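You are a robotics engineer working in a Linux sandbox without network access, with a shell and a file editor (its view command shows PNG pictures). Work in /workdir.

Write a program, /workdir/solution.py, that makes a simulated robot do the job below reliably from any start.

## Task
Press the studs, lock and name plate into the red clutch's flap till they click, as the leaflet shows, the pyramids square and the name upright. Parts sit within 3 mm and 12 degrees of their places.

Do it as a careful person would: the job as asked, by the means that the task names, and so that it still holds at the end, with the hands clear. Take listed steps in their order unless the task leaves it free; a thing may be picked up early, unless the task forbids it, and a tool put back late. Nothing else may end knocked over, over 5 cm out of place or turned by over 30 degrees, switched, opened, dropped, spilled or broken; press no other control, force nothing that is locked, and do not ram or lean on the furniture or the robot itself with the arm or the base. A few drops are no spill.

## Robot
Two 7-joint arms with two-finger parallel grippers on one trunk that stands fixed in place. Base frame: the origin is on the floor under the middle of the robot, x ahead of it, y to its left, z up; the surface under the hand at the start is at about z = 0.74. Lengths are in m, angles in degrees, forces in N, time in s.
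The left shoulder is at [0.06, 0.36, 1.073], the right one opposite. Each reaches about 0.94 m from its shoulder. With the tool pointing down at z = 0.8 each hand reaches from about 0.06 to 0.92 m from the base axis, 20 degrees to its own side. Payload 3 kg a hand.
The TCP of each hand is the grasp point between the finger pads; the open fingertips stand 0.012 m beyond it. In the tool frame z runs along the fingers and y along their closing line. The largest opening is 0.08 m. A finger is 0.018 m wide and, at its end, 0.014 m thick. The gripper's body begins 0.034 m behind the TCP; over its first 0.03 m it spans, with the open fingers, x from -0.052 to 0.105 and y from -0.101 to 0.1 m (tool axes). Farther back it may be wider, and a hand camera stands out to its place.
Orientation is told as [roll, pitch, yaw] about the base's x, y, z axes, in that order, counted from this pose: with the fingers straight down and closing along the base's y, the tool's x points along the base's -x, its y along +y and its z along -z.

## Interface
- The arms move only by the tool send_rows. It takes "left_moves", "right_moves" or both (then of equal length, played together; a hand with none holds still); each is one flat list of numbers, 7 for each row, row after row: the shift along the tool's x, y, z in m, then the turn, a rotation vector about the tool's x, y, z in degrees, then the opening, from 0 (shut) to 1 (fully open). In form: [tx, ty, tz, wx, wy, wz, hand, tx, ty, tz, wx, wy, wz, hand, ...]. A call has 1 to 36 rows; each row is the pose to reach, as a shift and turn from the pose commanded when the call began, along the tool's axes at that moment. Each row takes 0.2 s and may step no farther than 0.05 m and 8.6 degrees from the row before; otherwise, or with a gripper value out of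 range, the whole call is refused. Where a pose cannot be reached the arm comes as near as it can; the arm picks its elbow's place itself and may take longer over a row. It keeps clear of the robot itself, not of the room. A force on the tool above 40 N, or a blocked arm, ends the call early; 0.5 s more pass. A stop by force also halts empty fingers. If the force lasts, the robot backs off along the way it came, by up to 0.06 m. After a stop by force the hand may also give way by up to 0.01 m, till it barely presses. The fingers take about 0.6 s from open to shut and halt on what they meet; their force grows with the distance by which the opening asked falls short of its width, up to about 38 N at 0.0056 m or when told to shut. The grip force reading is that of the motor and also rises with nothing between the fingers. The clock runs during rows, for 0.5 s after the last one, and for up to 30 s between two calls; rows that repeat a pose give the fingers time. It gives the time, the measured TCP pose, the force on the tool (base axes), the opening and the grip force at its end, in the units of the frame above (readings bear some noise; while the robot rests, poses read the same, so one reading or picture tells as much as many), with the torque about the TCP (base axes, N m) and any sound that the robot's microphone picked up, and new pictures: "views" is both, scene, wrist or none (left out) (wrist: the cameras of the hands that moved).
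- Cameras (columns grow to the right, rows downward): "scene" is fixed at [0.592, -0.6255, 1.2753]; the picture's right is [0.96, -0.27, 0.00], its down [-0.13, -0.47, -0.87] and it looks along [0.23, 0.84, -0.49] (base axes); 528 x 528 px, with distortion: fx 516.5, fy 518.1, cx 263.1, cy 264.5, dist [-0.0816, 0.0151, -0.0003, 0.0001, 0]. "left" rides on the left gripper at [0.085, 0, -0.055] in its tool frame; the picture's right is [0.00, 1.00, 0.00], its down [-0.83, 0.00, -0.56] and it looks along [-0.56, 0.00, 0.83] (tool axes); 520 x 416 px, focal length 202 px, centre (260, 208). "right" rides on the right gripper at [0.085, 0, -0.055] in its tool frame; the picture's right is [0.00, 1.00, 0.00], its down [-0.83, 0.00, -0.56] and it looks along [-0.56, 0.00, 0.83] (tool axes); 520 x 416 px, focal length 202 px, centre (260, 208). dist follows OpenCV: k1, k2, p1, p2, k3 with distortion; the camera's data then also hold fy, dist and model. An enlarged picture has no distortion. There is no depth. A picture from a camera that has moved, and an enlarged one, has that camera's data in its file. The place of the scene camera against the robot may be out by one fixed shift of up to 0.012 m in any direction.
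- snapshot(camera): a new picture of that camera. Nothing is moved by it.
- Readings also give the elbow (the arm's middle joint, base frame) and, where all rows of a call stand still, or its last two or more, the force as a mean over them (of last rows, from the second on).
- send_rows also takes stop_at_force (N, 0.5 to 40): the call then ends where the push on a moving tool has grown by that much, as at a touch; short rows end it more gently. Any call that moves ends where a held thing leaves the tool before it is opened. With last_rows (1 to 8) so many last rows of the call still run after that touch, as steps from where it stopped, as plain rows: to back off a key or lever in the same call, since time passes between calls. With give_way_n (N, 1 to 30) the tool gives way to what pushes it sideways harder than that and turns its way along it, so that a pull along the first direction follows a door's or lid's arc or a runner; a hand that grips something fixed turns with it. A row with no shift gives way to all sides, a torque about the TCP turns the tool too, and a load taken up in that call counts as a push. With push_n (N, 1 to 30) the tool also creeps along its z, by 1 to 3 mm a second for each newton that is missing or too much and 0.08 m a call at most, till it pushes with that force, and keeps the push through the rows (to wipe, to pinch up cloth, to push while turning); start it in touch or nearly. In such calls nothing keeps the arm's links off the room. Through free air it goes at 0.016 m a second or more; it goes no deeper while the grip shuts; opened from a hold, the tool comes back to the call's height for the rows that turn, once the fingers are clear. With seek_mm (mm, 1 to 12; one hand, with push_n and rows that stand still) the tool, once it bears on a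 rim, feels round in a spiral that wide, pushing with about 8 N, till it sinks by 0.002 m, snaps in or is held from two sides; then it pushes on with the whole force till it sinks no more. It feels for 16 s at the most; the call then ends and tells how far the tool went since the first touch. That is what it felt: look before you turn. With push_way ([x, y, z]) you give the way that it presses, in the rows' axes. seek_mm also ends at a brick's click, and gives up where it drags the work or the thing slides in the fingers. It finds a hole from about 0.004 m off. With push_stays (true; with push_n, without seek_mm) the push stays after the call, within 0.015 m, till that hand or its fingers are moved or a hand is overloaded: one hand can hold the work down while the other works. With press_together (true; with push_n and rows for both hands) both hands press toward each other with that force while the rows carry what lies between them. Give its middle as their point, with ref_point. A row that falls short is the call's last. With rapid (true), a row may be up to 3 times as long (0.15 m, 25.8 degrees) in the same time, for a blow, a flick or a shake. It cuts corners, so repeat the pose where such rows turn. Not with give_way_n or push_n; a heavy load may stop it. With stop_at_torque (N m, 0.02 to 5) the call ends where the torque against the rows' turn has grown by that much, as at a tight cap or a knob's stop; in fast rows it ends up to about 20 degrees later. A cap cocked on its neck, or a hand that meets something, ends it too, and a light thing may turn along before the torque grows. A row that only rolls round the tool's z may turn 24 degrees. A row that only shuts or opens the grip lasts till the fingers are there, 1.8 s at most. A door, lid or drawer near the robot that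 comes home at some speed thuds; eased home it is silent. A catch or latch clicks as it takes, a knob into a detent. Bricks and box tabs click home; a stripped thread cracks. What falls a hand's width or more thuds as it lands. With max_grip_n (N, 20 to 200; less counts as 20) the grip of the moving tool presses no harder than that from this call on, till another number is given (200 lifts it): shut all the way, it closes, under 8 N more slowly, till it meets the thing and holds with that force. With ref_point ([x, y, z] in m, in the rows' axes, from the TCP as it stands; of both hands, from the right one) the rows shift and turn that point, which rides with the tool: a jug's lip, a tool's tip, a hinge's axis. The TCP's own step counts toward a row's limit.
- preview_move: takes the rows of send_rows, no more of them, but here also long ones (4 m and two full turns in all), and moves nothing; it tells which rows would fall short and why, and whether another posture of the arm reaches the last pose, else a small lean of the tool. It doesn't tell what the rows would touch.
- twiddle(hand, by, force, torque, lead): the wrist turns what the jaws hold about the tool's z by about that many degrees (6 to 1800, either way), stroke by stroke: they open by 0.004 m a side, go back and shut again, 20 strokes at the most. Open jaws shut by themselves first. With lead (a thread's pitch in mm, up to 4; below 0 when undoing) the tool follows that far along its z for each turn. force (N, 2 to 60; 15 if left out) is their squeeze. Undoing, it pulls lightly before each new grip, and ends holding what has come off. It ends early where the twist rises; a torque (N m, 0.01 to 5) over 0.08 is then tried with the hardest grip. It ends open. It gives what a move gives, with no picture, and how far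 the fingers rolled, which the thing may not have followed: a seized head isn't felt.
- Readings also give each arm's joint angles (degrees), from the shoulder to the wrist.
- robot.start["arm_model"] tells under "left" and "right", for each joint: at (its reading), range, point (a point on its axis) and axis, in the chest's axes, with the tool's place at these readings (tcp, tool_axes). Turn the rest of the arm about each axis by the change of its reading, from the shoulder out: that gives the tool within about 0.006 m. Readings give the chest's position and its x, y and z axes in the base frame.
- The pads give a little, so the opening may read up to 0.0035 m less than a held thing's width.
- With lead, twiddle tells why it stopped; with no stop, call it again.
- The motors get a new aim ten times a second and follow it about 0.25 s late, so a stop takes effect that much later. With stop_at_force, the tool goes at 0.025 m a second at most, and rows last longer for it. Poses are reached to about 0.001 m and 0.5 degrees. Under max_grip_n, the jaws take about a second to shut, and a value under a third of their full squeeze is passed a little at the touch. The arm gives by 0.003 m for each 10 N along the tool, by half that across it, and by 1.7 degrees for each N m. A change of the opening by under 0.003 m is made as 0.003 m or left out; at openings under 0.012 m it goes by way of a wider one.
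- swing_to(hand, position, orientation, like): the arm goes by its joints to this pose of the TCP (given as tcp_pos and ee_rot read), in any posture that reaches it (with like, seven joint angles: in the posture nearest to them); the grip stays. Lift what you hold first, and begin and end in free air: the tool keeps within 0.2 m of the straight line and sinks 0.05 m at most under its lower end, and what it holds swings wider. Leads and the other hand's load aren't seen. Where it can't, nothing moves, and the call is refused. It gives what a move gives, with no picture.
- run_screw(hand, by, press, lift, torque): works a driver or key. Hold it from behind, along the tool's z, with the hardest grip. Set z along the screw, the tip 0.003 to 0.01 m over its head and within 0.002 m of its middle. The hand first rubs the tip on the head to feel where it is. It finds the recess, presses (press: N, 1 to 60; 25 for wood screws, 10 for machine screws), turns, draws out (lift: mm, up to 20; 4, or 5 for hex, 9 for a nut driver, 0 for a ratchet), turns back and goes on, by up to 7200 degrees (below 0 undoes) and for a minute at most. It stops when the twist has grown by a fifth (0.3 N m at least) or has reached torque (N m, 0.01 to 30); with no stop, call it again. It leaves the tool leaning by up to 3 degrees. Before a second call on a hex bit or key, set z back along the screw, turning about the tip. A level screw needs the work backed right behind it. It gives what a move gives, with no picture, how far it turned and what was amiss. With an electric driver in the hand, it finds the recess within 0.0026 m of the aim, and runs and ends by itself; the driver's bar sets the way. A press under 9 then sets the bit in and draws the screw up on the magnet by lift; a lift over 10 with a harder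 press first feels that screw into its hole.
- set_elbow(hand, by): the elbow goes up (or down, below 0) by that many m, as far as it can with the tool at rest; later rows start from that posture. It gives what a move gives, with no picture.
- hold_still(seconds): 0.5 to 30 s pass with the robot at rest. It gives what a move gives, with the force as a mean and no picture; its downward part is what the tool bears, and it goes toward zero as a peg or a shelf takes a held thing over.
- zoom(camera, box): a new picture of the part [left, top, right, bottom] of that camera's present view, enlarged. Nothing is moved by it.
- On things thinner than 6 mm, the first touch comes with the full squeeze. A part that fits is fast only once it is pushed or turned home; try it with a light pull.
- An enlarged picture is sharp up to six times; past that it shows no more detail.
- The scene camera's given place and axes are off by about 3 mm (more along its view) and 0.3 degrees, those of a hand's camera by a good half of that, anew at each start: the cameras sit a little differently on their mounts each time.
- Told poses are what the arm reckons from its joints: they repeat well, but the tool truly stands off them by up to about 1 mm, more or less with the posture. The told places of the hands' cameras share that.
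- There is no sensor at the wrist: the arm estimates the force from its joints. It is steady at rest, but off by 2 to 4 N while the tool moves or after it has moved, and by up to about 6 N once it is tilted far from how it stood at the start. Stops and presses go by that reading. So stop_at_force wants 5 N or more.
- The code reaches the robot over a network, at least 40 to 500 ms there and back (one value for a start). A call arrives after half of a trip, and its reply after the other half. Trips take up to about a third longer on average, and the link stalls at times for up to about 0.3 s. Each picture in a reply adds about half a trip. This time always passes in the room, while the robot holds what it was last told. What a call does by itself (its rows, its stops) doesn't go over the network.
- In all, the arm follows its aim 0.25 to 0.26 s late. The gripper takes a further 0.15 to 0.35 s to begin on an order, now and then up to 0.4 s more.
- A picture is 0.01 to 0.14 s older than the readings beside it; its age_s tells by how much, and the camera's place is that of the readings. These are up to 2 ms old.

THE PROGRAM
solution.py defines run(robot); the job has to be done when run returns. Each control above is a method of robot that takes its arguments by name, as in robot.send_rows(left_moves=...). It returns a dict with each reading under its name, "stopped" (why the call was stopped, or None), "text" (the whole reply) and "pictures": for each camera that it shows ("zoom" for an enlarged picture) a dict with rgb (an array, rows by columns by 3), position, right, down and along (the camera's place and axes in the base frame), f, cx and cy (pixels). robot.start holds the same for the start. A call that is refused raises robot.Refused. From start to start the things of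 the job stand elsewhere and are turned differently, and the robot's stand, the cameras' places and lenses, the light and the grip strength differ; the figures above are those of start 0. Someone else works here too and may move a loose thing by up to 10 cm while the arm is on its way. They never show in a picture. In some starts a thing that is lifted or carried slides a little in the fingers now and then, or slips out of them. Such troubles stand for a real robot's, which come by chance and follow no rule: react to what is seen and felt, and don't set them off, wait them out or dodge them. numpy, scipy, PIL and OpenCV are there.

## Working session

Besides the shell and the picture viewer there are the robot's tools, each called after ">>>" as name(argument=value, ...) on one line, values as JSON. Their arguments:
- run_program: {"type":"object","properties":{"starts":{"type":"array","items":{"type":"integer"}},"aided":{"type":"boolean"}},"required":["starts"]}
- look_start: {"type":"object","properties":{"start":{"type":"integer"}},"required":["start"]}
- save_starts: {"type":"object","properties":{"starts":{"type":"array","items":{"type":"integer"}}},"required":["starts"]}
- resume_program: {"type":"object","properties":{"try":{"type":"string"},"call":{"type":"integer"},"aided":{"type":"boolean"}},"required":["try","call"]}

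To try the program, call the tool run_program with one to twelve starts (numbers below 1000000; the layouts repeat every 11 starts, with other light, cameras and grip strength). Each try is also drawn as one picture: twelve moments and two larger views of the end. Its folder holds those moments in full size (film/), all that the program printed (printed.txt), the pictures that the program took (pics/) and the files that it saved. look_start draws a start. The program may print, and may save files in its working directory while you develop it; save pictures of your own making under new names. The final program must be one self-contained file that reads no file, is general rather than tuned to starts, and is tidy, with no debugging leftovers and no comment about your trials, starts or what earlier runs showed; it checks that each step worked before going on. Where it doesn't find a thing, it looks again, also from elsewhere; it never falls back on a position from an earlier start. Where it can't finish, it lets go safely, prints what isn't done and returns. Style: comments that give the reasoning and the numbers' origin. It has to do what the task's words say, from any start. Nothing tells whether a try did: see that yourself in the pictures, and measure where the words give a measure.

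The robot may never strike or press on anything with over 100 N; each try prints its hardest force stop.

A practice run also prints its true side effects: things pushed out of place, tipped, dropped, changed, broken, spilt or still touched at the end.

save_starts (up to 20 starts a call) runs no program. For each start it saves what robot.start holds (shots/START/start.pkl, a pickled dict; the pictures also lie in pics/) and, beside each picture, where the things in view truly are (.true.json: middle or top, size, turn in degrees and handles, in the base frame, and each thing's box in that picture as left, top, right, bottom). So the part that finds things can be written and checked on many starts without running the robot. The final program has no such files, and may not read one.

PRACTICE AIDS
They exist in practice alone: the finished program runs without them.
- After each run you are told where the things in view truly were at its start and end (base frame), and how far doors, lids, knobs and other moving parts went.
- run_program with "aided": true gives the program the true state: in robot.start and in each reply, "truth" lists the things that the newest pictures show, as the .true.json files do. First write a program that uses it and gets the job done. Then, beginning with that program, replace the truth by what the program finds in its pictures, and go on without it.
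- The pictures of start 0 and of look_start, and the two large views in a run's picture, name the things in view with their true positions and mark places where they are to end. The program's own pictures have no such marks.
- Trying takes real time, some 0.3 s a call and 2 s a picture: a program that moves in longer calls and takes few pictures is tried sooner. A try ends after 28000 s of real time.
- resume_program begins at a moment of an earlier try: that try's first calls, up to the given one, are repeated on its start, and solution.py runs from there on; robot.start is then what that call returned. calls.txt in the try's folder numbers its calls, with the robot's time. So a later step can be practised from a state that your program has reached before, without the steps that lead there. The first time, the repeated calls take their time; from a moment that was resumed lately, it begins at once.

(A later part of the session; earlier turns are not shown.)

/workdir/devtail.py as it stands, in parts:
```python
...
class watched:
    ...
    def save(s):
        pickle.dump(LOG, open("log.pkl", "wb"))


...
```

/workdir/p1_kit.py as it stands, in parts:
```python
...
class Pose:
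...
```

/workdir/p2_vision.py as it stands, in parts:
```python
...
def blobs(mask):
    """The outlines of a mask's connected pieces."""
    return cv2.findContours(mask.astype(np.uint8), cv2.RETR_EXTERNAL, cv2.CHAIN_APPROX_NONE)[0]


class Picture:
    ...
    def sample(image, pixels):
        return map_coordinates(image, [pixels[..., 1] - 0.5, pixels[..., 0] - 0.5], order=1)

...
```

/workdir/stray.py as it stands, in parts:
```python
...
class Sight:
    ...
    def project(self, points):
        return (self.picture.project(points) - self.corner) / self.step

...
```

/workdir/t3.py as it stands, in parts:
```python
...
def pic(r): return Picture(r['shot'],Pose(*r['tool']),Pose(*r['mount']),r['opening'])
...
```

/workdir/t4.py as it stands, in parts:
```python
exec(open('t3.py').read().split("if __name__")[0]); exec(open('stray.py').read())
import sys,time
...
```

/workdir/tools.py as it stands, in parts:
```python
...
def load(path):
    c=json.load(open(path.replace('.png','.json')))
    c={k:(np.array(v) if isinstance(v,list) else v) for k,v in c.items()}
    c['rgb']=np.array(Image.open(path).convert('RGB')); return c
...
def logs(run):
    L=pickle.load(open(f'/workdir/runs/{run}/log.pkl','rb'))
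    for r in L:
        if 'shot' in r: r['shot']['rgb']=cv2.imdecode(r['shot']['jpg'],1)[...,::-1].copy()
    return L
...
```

View /workdir/v/fit.png

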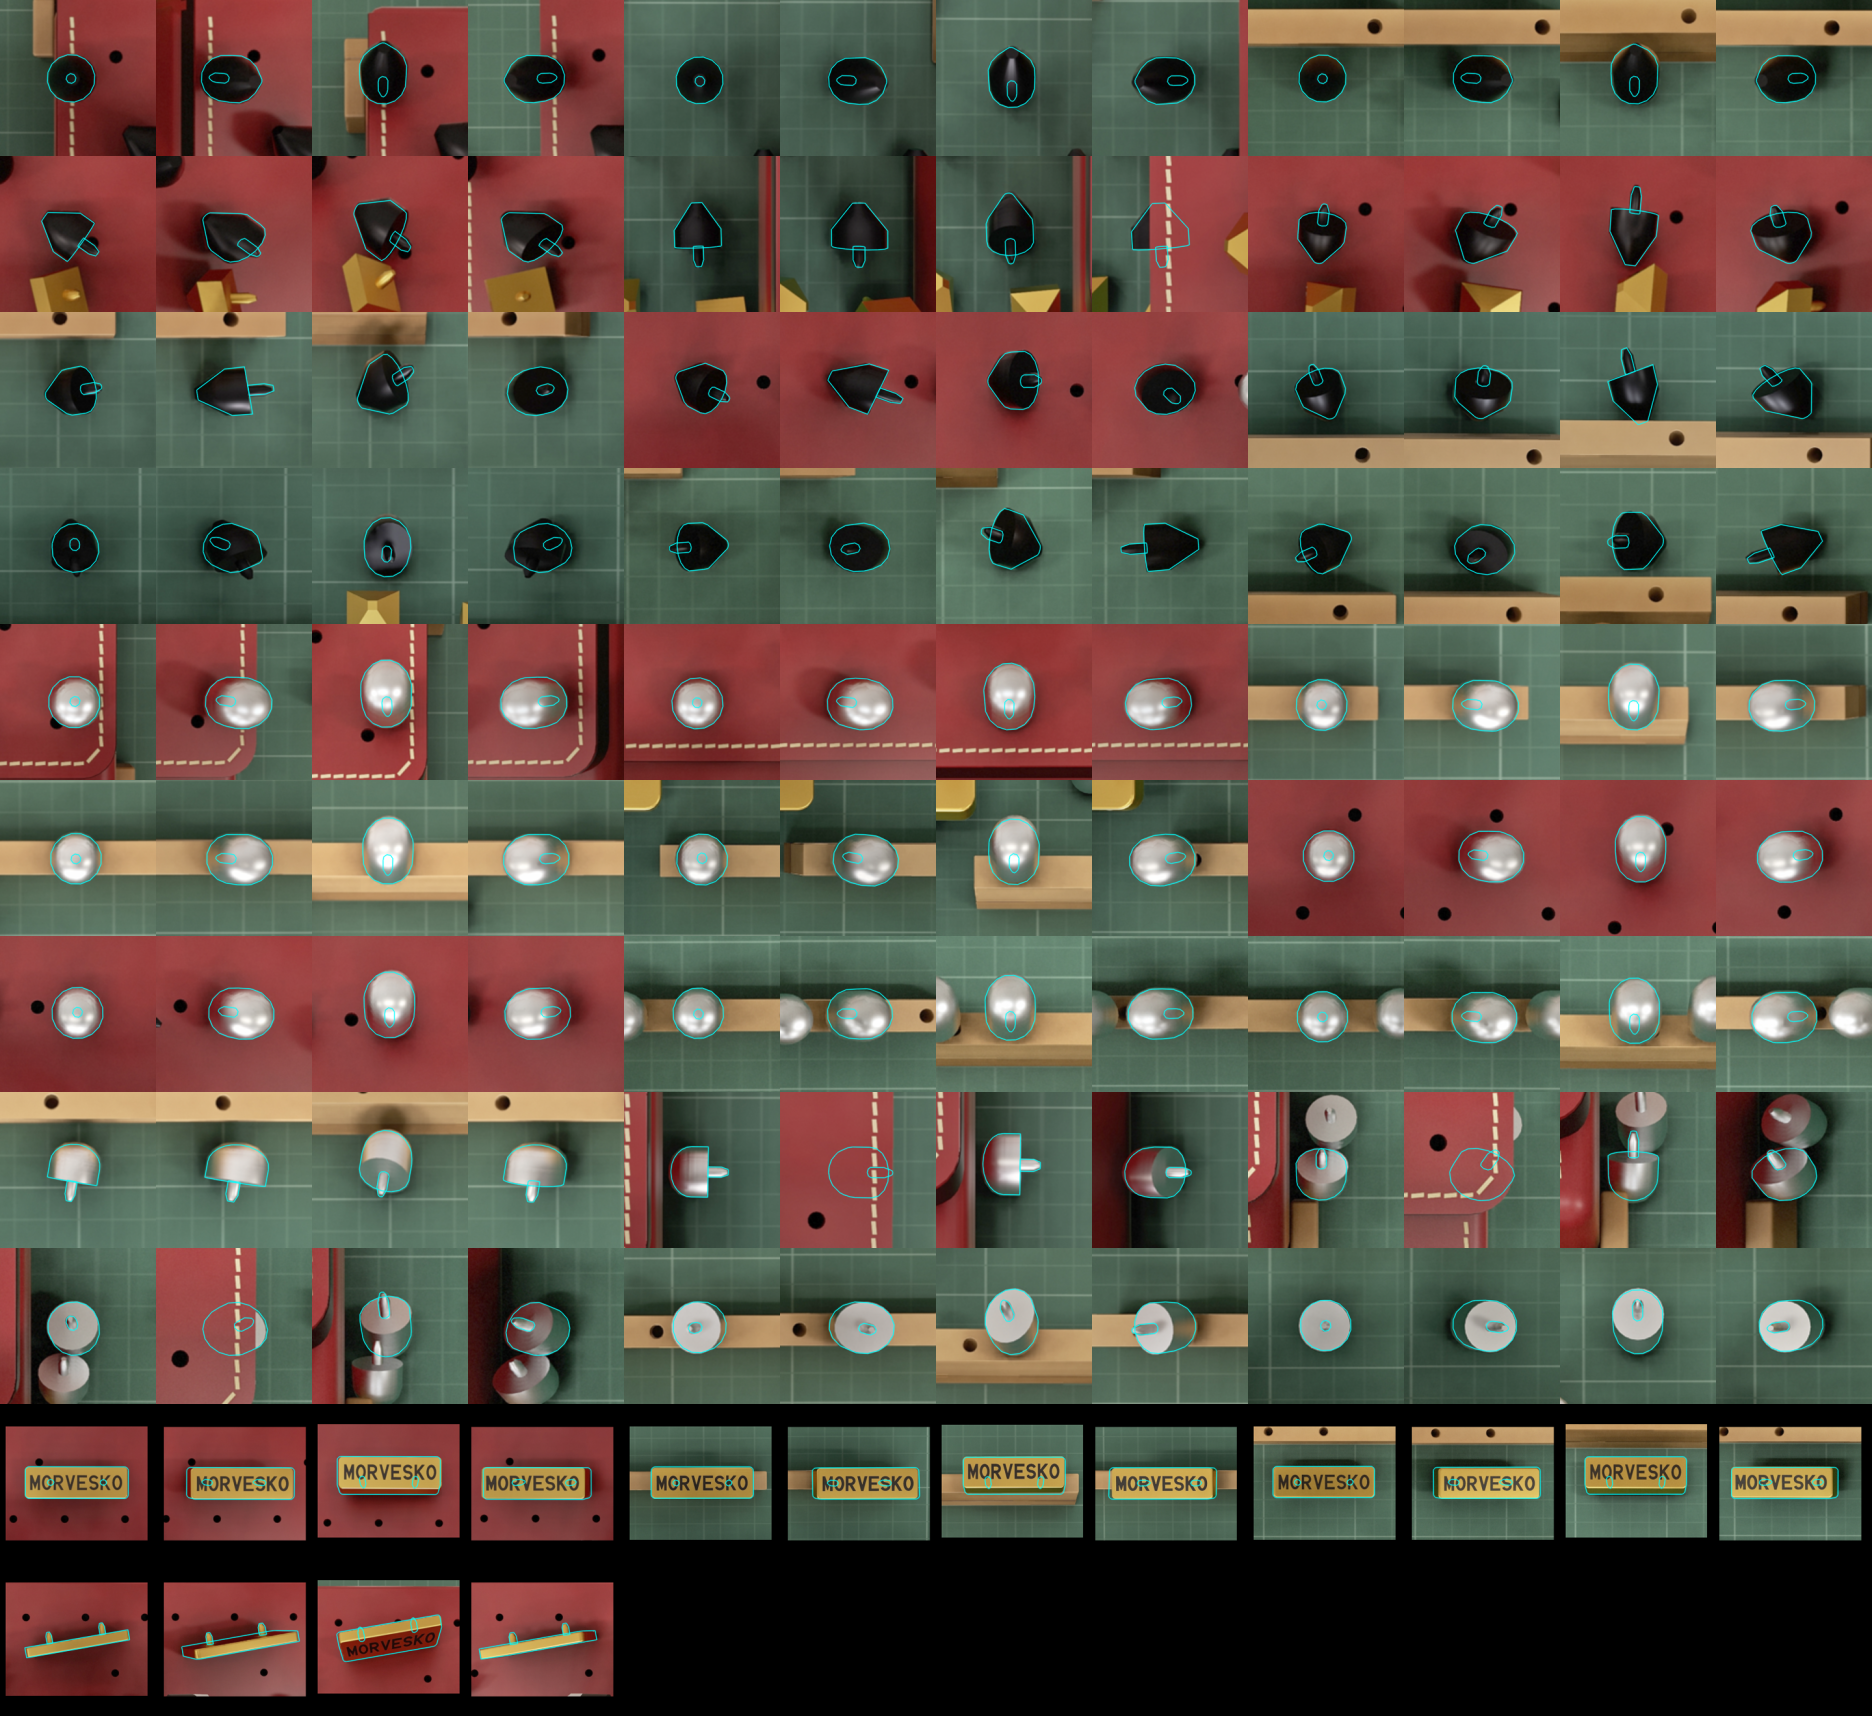

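```bash
cd /workdir
cat > t5.py <<'EOF'
exec(open('t3.py').read().split("if __name__")[0])
L=[r for r in logs('011_start1') if r['tag'] in('rails','flap','end')]
print([r['tag'] for r in L])
flap=Pose(*[r for r in L if r['tag']=='flap'][0]['flap']); print(flap.p,flap.yaw)
V=[r for r in logs('014_start9') if r['tag']=='view']
flap=Pose(*[r for r in logs('014_start9') if r['tag']=='flap'][0]['flap']); print(flap.p,flap.yaw)
# ortho mosaic at the rail's height, 2 px a mm
x,y=np.meshgrid(np.arange(.17,-.12,-.0005),np.arange(.42,-.42,-.0005),indexing='ij')
P=flap(np.stack([x,y,np.full(x.shape,0.764-flap.p[2])],-1))
best=np.full(x.shape,9.); im=np.zeros(x.shape+(3,))
for r in V:
    p=pic(r); px=p.project(P); d=np.linalg.norm(P[...,:2]-p.camera.p[:2],axis=-1)+5*(p.sample(p.clear,px)<.9)
    k=d<best; best[k]=d[k]
    for c in range(3): im[...,c][k]=p.sample(p.rgb[...,c],px)[k]
im=im.clip(0,255).astype(np.uint8).copy()
for v in range(-400,401,20): cv2.line(im,(840-2*v,0),(840-2*v,8),(255,255,0),1); cv2.putText(im,str(v),(825-2*v,20),0,.35,(255,255,0))
for v in range(-100,161,20): cv2.putText(im,str(v),(0,343-2*v),0,.35,(255,255,0))
Image.fromarray(im).save('v/ortho.png')
f=im.astype(float)+4; wood=((f[...,0]>130)&(f[...,1]>90)&(f[...,0]>1.2*f[...,1])&(f[...,0]<1.7*f[...,1])&(f[...,1]<2*f[...,2])).astype(np.uint8)
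for b in blobs(cv2.morphologyEx(wood,cv2.MORPH_OPEN,np.ones((7,7)))):
    l,t,w,h=cv2.boundingRect(b)
    if w*h>200: print('x',170-(t+h)/2,170-t/2,'y',420-(l+w)/2,420-l/2)
EOF
python3 t5.py
cat > t6.py <<'EOF'
import numpy as np,pickle
from scipy.spatial.transform import Rotation as Ro
from scipy.optimize import least_squares
M=pickle.load(open('shots/0/start.pkl','rb'))['arm_model']['left']
at=np.array(M['at']);pt=np.array(M['point']);ax=np.array(M['axis']);ax/=np.linalg.norm(ax,axis=1)[:,None]
def fk(q):
    p=np.array(M['tcp']);R=np.array(M['tool_axes']).T
    for i in range(6,-1,-1):
        r=Ro.from_rotvec(ax[i]*np.radians(q[i]-at[i])).as_matrix();p=pt[i]+r@(p-pt[i]);R=r@R
    return p+[0,0,1.0729],R
def lean(h,t): return Ro.from_euler('z',h,degrees=True).as_matrix()@Ro.from_euler('y',-t,degrees=True).as_matrix()@np.diag([1.,-1,-1])
if __name__=='__main__':
  for z in (.76,.84,.93):
    for r in (.45,.5,.55,.6,.65,.7,.75,.8):
        out=[]
        for t in (0,20,34,50):
            def e(x):
                p,R=fk([0,x[0],0,x[1],0,x[2],-180]);return np.r_[(p-[.06+r,.36,z])[[0,2]]*100,(R[:,2]-lean(0,t)[:,2])[[0,2]]*20]
            s=least_squares(e,[30,110,40]);out.append(round(s.x[2]) if s.cost<.01 else None)
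        print(z,r,out)
EOF
python3 t6.py
```

```text
['flap', 'rails', 'rails', 'end']
[0.79436457 0.12295079 0.79039555] 0.17137156844631818
[0.79431284 0.02177227 0.79103795] -0.11954501601844925
x -78.0 -71.5 y 88.5 109.0
x -78.5 -71.0 y -107.5 -80.0
x -29.0 -18.5 y 243.5 257.0
x -29.0 -18.5 y 258.0 319.5
x -28.5 -18.0 y 203.0 234.5
x -27.5 -17.5 y -320.0 -305.0
x -28.5 -17.5 y -243.0 -166.5
x -27.5 -17.5 y 150.5 165.5
x -28.0 -17.5 y 168.0 187.0
x -28.0 -17.0 y -303.5 -282.5
x 37.0 53.5 y 102.5 108.5
x 55.0 61.5 y 97.5 108.0
x 51.5 61.5 y 272.5 287.5
x 52.0 62.0 y 163.0 178.0
x 51.5 62.0 y 180.0 224.0
x 51.5 62.0 y 226.5 270.0
x 52.5 62.5 y -201.5 -176.0
x 52.0 62.5 y -173.5 -158.5
x 55.0 62.5 y -108.0 -101.0
x 52.5 63.0 y -288.0 -262.0
x 52.0 63.0 y -260.0 -204.0
0.76 0.45 [11, -21, -45, -71]
0.76 0.5 [17, -15, -38, -63]
0.76 0.55 [22, -10, -32, -56]
0.76 0.6 [28, -4, -26, -49]
0.76 0.65 [34, 2, -19, -42]
0.76 0.7 [41, 9, -13, -36]
0.76 0.75 [50, 16, -6, -28]
0.76 0.8 [69, 24, 2, -20]
0.84 0.45 [23, -9, -34, -62]
0.84 0.5 [27, -5, -28, -55]
0.84 0.55 [31, 0, -23, -49]
0.84 0.6 [35, 4, -18, -43]
0.84 0.65 [41, 9, -13, -37]
0.84 0.7 [47, 15, -7, -31]
0.84 0.75 [55, 21, -1, -24]
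0.84 0.8 [69, 29, 6, -17]
0.93 0.45 [37, 8, -16, -46]
0.93 0.5 [39, 10, -14, -42]
0.93 0.55 [42, 12, -10, -37]
0.93 0.6 [46, 15, -7, -33]
0.93 0.65 [50, 19, -3, -28]
0.93 0.7 [56, 24, 2, -23]
0.93 0.75 [63, 29, 7, -17]
0.93 0.8 [77, 36, 13, -11]
```

View /workdir/v/ortho.png

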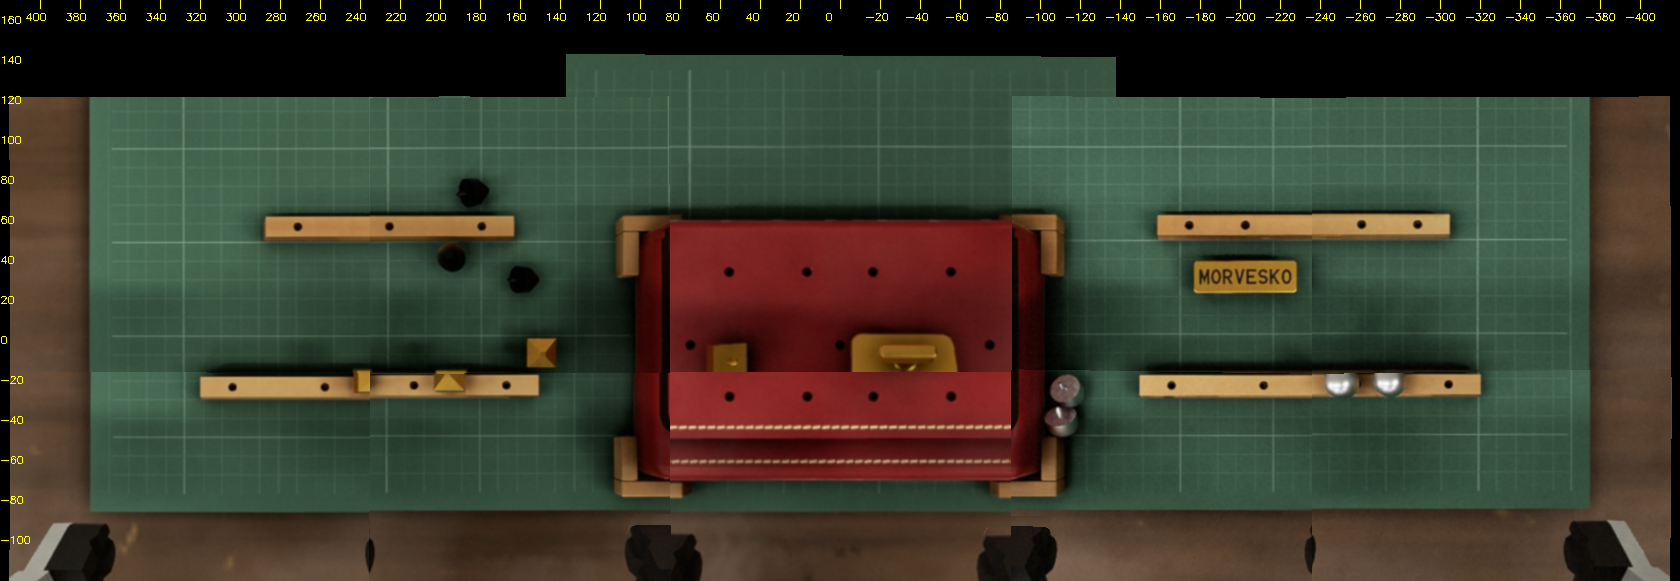

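```bash
cd /workdir
cat st1.py | head -40; python3 st1.py 011; grep -h -B4 -A3 "40 N" runs/011_start12/log.txt | cut -c1-260; grep -h "^   \[" runs/011_*/log.txt | sed 's/\[[0-9]*\] [0-9.]* //; s/[0-9]\+\(\.[0-9]*\)\?/N/g' | sort | uniq -c | sort -rn | cut -c1-400 | head -20
```

```text
import sys,glob,pickle,numpy as np
np.set_printoptions(precision=1,suppress=True,linewidth=200)
def true(r):
    T=[t for t in r.get('truth',[]) if t['name']==r['kind']]
    if not T: return None,None
    t=min(T,key=lambda t:np.linalg.norm(np.array(t['centre'])-r['part'][0]))
    return (np.array([*t['centre'][:2],t['foot_top_z'][0]+.006])-r['part'][0])*1000,t
S={}
for d in sorted(glob.glob(f'runs/{sys.argv[1]}_start*')):
    L=pickle.load(open(d+'/log.pkl','rb')); big=[]
    for r in L:
        if r['tag']=='LEG': leg=r
        if r['tag'] in('take','gripped','give'):
            e,t=true(r)
            if e is None: continue
            S.setdefault((r['tag'],r['kind']),[]).append([*e,t['tilt']])
            if r['tag']=='gripped': e0=e
            if r['tag']=='give' and (np.abs(e-e0).max()>2 or t['tilt']>2): big.append((r['call'],r['kind'],e0,e,t['tilt']))
        if r['tag']=='touch': S.setdefault(('touch',leg['kind']),[]).append([*r['at'],0])
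        if r['tag']=='press': S.setdefault(('press',leg['kind']),[]).append([*r['moved'],0])
    print(d,big)
for k in sorted(S): a=np.array(S[k]); print(k,len(a),'mean',a.mean(0),'sd',a.std(0),'min',a.min(0),'max',a.max(0))
runs/011_start0 []
runs/011_start1 [(31, 'cone stud', array([-0.2,  0. ,  0.1]), array([-0.2, -0.2,  0.2]), 4)]
runs/011_start10 [(44, 'cone stud', array([ 0.3, -0.4, -0.3]), array([ 0.4, -0.2, -0.1]), 3)]
runs/011_start11 [(44, 'cone stud', array([-0.2, -0.2, -0.2]), array([-1.4, -1.3, -0.2]), 4)]
runs/011_start12 [(176, 'dome stud', array([-0.6,  0.8, -0.5]), array([0.3, 0.1, 0.1]), 4)]
runs/011_start14 []
runs/011_start4 []
runs/011_start5 []
runs/011_start6 []
runs/011_start7 [(31, 'cone stud', array([-0.3,  0.2, -0.6]), array([ 0.4, -0.2, -0.9]), 4), (127, 'dome stud', array([-0.3,  0.8,  0.4]), array([ 0.3, -1.4,  0.2]), 0), (209, 'pyramid stud', array([-0. ,  0.2, -0.6]), array([-0.1,  0. , -0.2]), 4)]
runs/011_start8 [(195, 'pyramid stud', array([ 0.1,  1.4, -0. ]), array([1.2, 0.2, 0.5]), 3)]
runs/011_start9 [(45, 'cone stud', array([-0.6,  0.3, -0.7]), array([-0. ,  0.1, -0.8]), 4)]
('give', 'cone stud') 34 mean [-0.2  0.1 -0.2  1. ] sd [0.4 0.6 0.5 1.4] min [-1.4 -1.3 -0.9  0. ] max [0.6 1.6 0.8 4. ]
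('give', 'dome stud') 52 mean [-0.2 -0.6 -0.1  0.3] sd [0.6 0.8 0.5 0.7] min [-1.4 -3.1 -1.1  0. ] max [1.3 1.6 1.4 4. ]
('give', 'name plate') 15 mean [-1.  -0.2 -0.4  0.1] sd [0.7 0.6 0.7 0.2] min [-2.1 -1.7 -1.5  0. ] max [0.2 1.3 0.9 1. ]
('give', 'pyramid stud') 51 mean [ 0.  -0.1 -0.1  0.4] sd [0.6 0.6 0.6 0.8] min [-1.1 -1.6 -1.5  0. ] max [1.3 1.6 0.9 4. ]
('give', 'turn lock') 11 mean [-0.8 -0.2 -0.3  0. ] sd [0.5 0.6 0.6 0. ] min [-1.7 -1.1 -1.2  0. ] max [-0.1  1.   1.3  0. ]
('gripped', 'cone stud') 35 mean [-0.2 -0.3 -0.3  0.9] sd [0.2 0.6 0.4 1.4] min [-0.6 -1.3 -0.7  0. ] max [0.3 1.3 1.  4. ]
('gripped', 'dome stud') 52 mean [-0.4 -0.2 -0.2  0.2] sd [0.5 0.7 0.4 0.7] min [-1.5 -2.5 -0.7  0. ] max [0.8 1.5 1.1 4. ]
('gripped', 'name plate') 15 mean [-0.9 -0.3 -0.5  0. ] sd [0.5 0.6 0.4 0. ] min [-1.5 -1.6 -1.2  0. ] max [-0.   1.1  0.1  0. ]
('gripped', 'pyramid stud') 51 mean [-0.1 -0.1 -0.2  0.3] sd [0.3 0.6 0.4 0.9] min [-0.6 -1.4 -0.7  0. ] max [0.8 1.6 1.  4. ]
('gripped', 'turn lock') 11 mean [-1.  -0.1 -0.3  0. ] sd [0.5 0.7 0.5 0. ] min [-1.8 -1.1 -0.7  0. ] max [-0.1  1.4  1.   0. ]
('press', 'cone stud') 34 mean [-0.1  0.  -2.1  0. ] sd [0.2 0.2 0.5 0. ] min [-0.5 -0.4 -3.4  0. ] max [ 0.6  0.4 -1.   0. ]
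('press', 'dome stud') 44 mean [-0.  -0.1 -2.   0. ] sd [0.3 0.2 0.7 0. ] min [-0.5 -0.7 -4.2  0. ] max [ 1.   0.4 -0.9  0. ]
('press', 'name plate') 11 mean [ 0.7 -0.1 -3.5  0. ] sd [0.2 0.3 0.7 0. ] min [ 0.3 -0.5 -5.   0. ] max [ 1.1  0.5 -2.6  0. ]
('press', 'pyramid stud') 44 mean [-0.1  0.  -1.9  0. ] sd [0.3 0.3 0.6 0. ] min [-0.6 -0.5 -3.6  0. ] max [ 0.5  0.8 -0.9  0. ]
('press', 'turn lock') 11 mean [ 0.3 -0.2 -2.8  0. ] sd [0.4 0.2 0.5 0. ] min [-0.2 -0.6 -3.4  0. ] max [ 1.   0.1 -2.   0. ]
('take', 'cone stud') 35 mean [-0.2 -0.6 -0.3  0. ] sd [0.2 0.5 0.3 0. ] min [-0.6 -1.4 -0.7  0. ] max [0.3 0.4 0.1 0. ]
('take', 'dome stud') 52 mean [-0.4 -0.3 -0.3  0. ] sd [0.4 0.5 0.3 0. ] min [-1.5 -1.5 -0.7  0. ] max [0.5 1.  0.4 0. ]
('take', 'name plate') 15 mean [-0.9 -0.3 -0.5  0. ] sd [0.5 0.6 0.4 0. ] min [-1.5 -1.1 -1.2  0. ] max [-0.   1.1  0.1  0. ]
('take', 'pyramid stud') 51 mean [-0.1 -0.3 -0.3  0. ] sd [0.3 0.5 0.3 0. ] min [-0.5 -1.4 -0.7  0. ] max [0.8 0.9 0.3 0. ]
('take', 'turn lock') 11 mean [-1.  -0.  -0.3  0. ] sd [0.5 0.7 0.3 0. ] min [-1.8 -1.1 -0.7  0. ] max [-0.1  1.4  0.1  0. ]
('touch', 'cone stud') 34 mean [0.2 0.1 1.1 0. ] sd [0.2 0.2 0.6 0. ] min [-0.3 -0.5  0.3  0. ] max [0.9 0.4 4.4 0. ]
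('touch', 'dome stud') 52 mean [ 0.3 -0.   1.2  0. ] sd [0.3 0.3 0.4 0. ] min [-0.3 -0.6  0.2  0. ] max [0.9 0.6 3.1 0. ]
('touch', 'name plate') 15 mean [0.6 0.  1.3 0. ] sd [0.3 0.3 0.8 0. ] min [-0.  -0.6 -0.   0. ] max [1.  0.5 2.5 0. ]
('touch', 'pyramid stud') 51 mean [ 0.1 -0.1  1.4  0. ] sd [0.3 0.3 0.9 0. ] min [-0.7 -1.   0.6  0. ] max [0.8 0.5 7.  0. ]
('touch', 'turn lock') 11 mean [ 0.5 -0.   1.2  0. ] sd [0.2 0.2 0.3 0. ] min [ 0.2 -0.3  0.3  0. ] max [0.9 0.6 1.4 0. ]
[60] 130.7 gripped kind=cone stud part=[851.3 393.6 764.5]/0.0 held=[-8.1  0.  13.6] TRUE-part=[-0.3 -0.6 -0.5] yaw -90.0 tilt 0
[63] 136.4 give kind=cone stud part=[792.6 184.6 820.8]/0.1 flap=[794.5 121.5 791. ]/0.1 z=791.42 holes=5 held=[-8.1  0.  13.6] TRUE-part=[-0.6  0.4 -0.8] yaw -105.0 tilt 0 TRUE-flap=[ 0.5  0.5 -1. ] yaw -90.0
[65] 141.3 touch near=[0.1 0.3 8.8] at=[-0.2  0.   1.2] stopped=True
[66] 144.2 press moved=[-0.1  0.4 -2.2] click=True F=[0.6, -0.9, 2.2],[1.0, 0.2, 2.2]
   [67] 145.5 ['stopped in row 1 (left hand): the force on the tool passed its limit at 40 N (the readings are from after the stop); the commanded pose is now the measured one']
[68] 147.4 LEG kind=name plate hand=right tilt=23 take=0 give=0 to=[-31.   0.]
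[71] 154.8 take kind=name plate part=[ 851.5 -153.   764.5]/0.1 was=[ 851.9 -152.7  764.5]/-0.1 filled=0.72 TRUE-part=[-0.5  0.  -0.5] yaw -90.0 tilt 0
[74] 160.5 gripped kind=name plate part=[ 851.5 -153.   764.5]/0.1 held=[-6.7  0.  14. ] TRUE-part=[-0.5  0.  -0.5] yaw -90.0 tilt 0
      1    ['the left tool went since the first touch: [N, N, -N]', 'stopped in row N (left hand): it sank and bears again, or is held from two sides; the commanded pose is now the measured one']
      1    ['the left tool went since the first touch: [-N, N, -N]', 'stopped in row N (left hand): it sank and bears again, or is held from two sides; the commanded pose is now the measured one']
      1    ['stopped in row N (left hand): the held thing left the tool; the commanded pose is now the measured one']
      1    ['stopped in row N (left hand): the force on the tool passed its limit at N N (the readings are from after the stop); the commanded pose is now the measured one']
```

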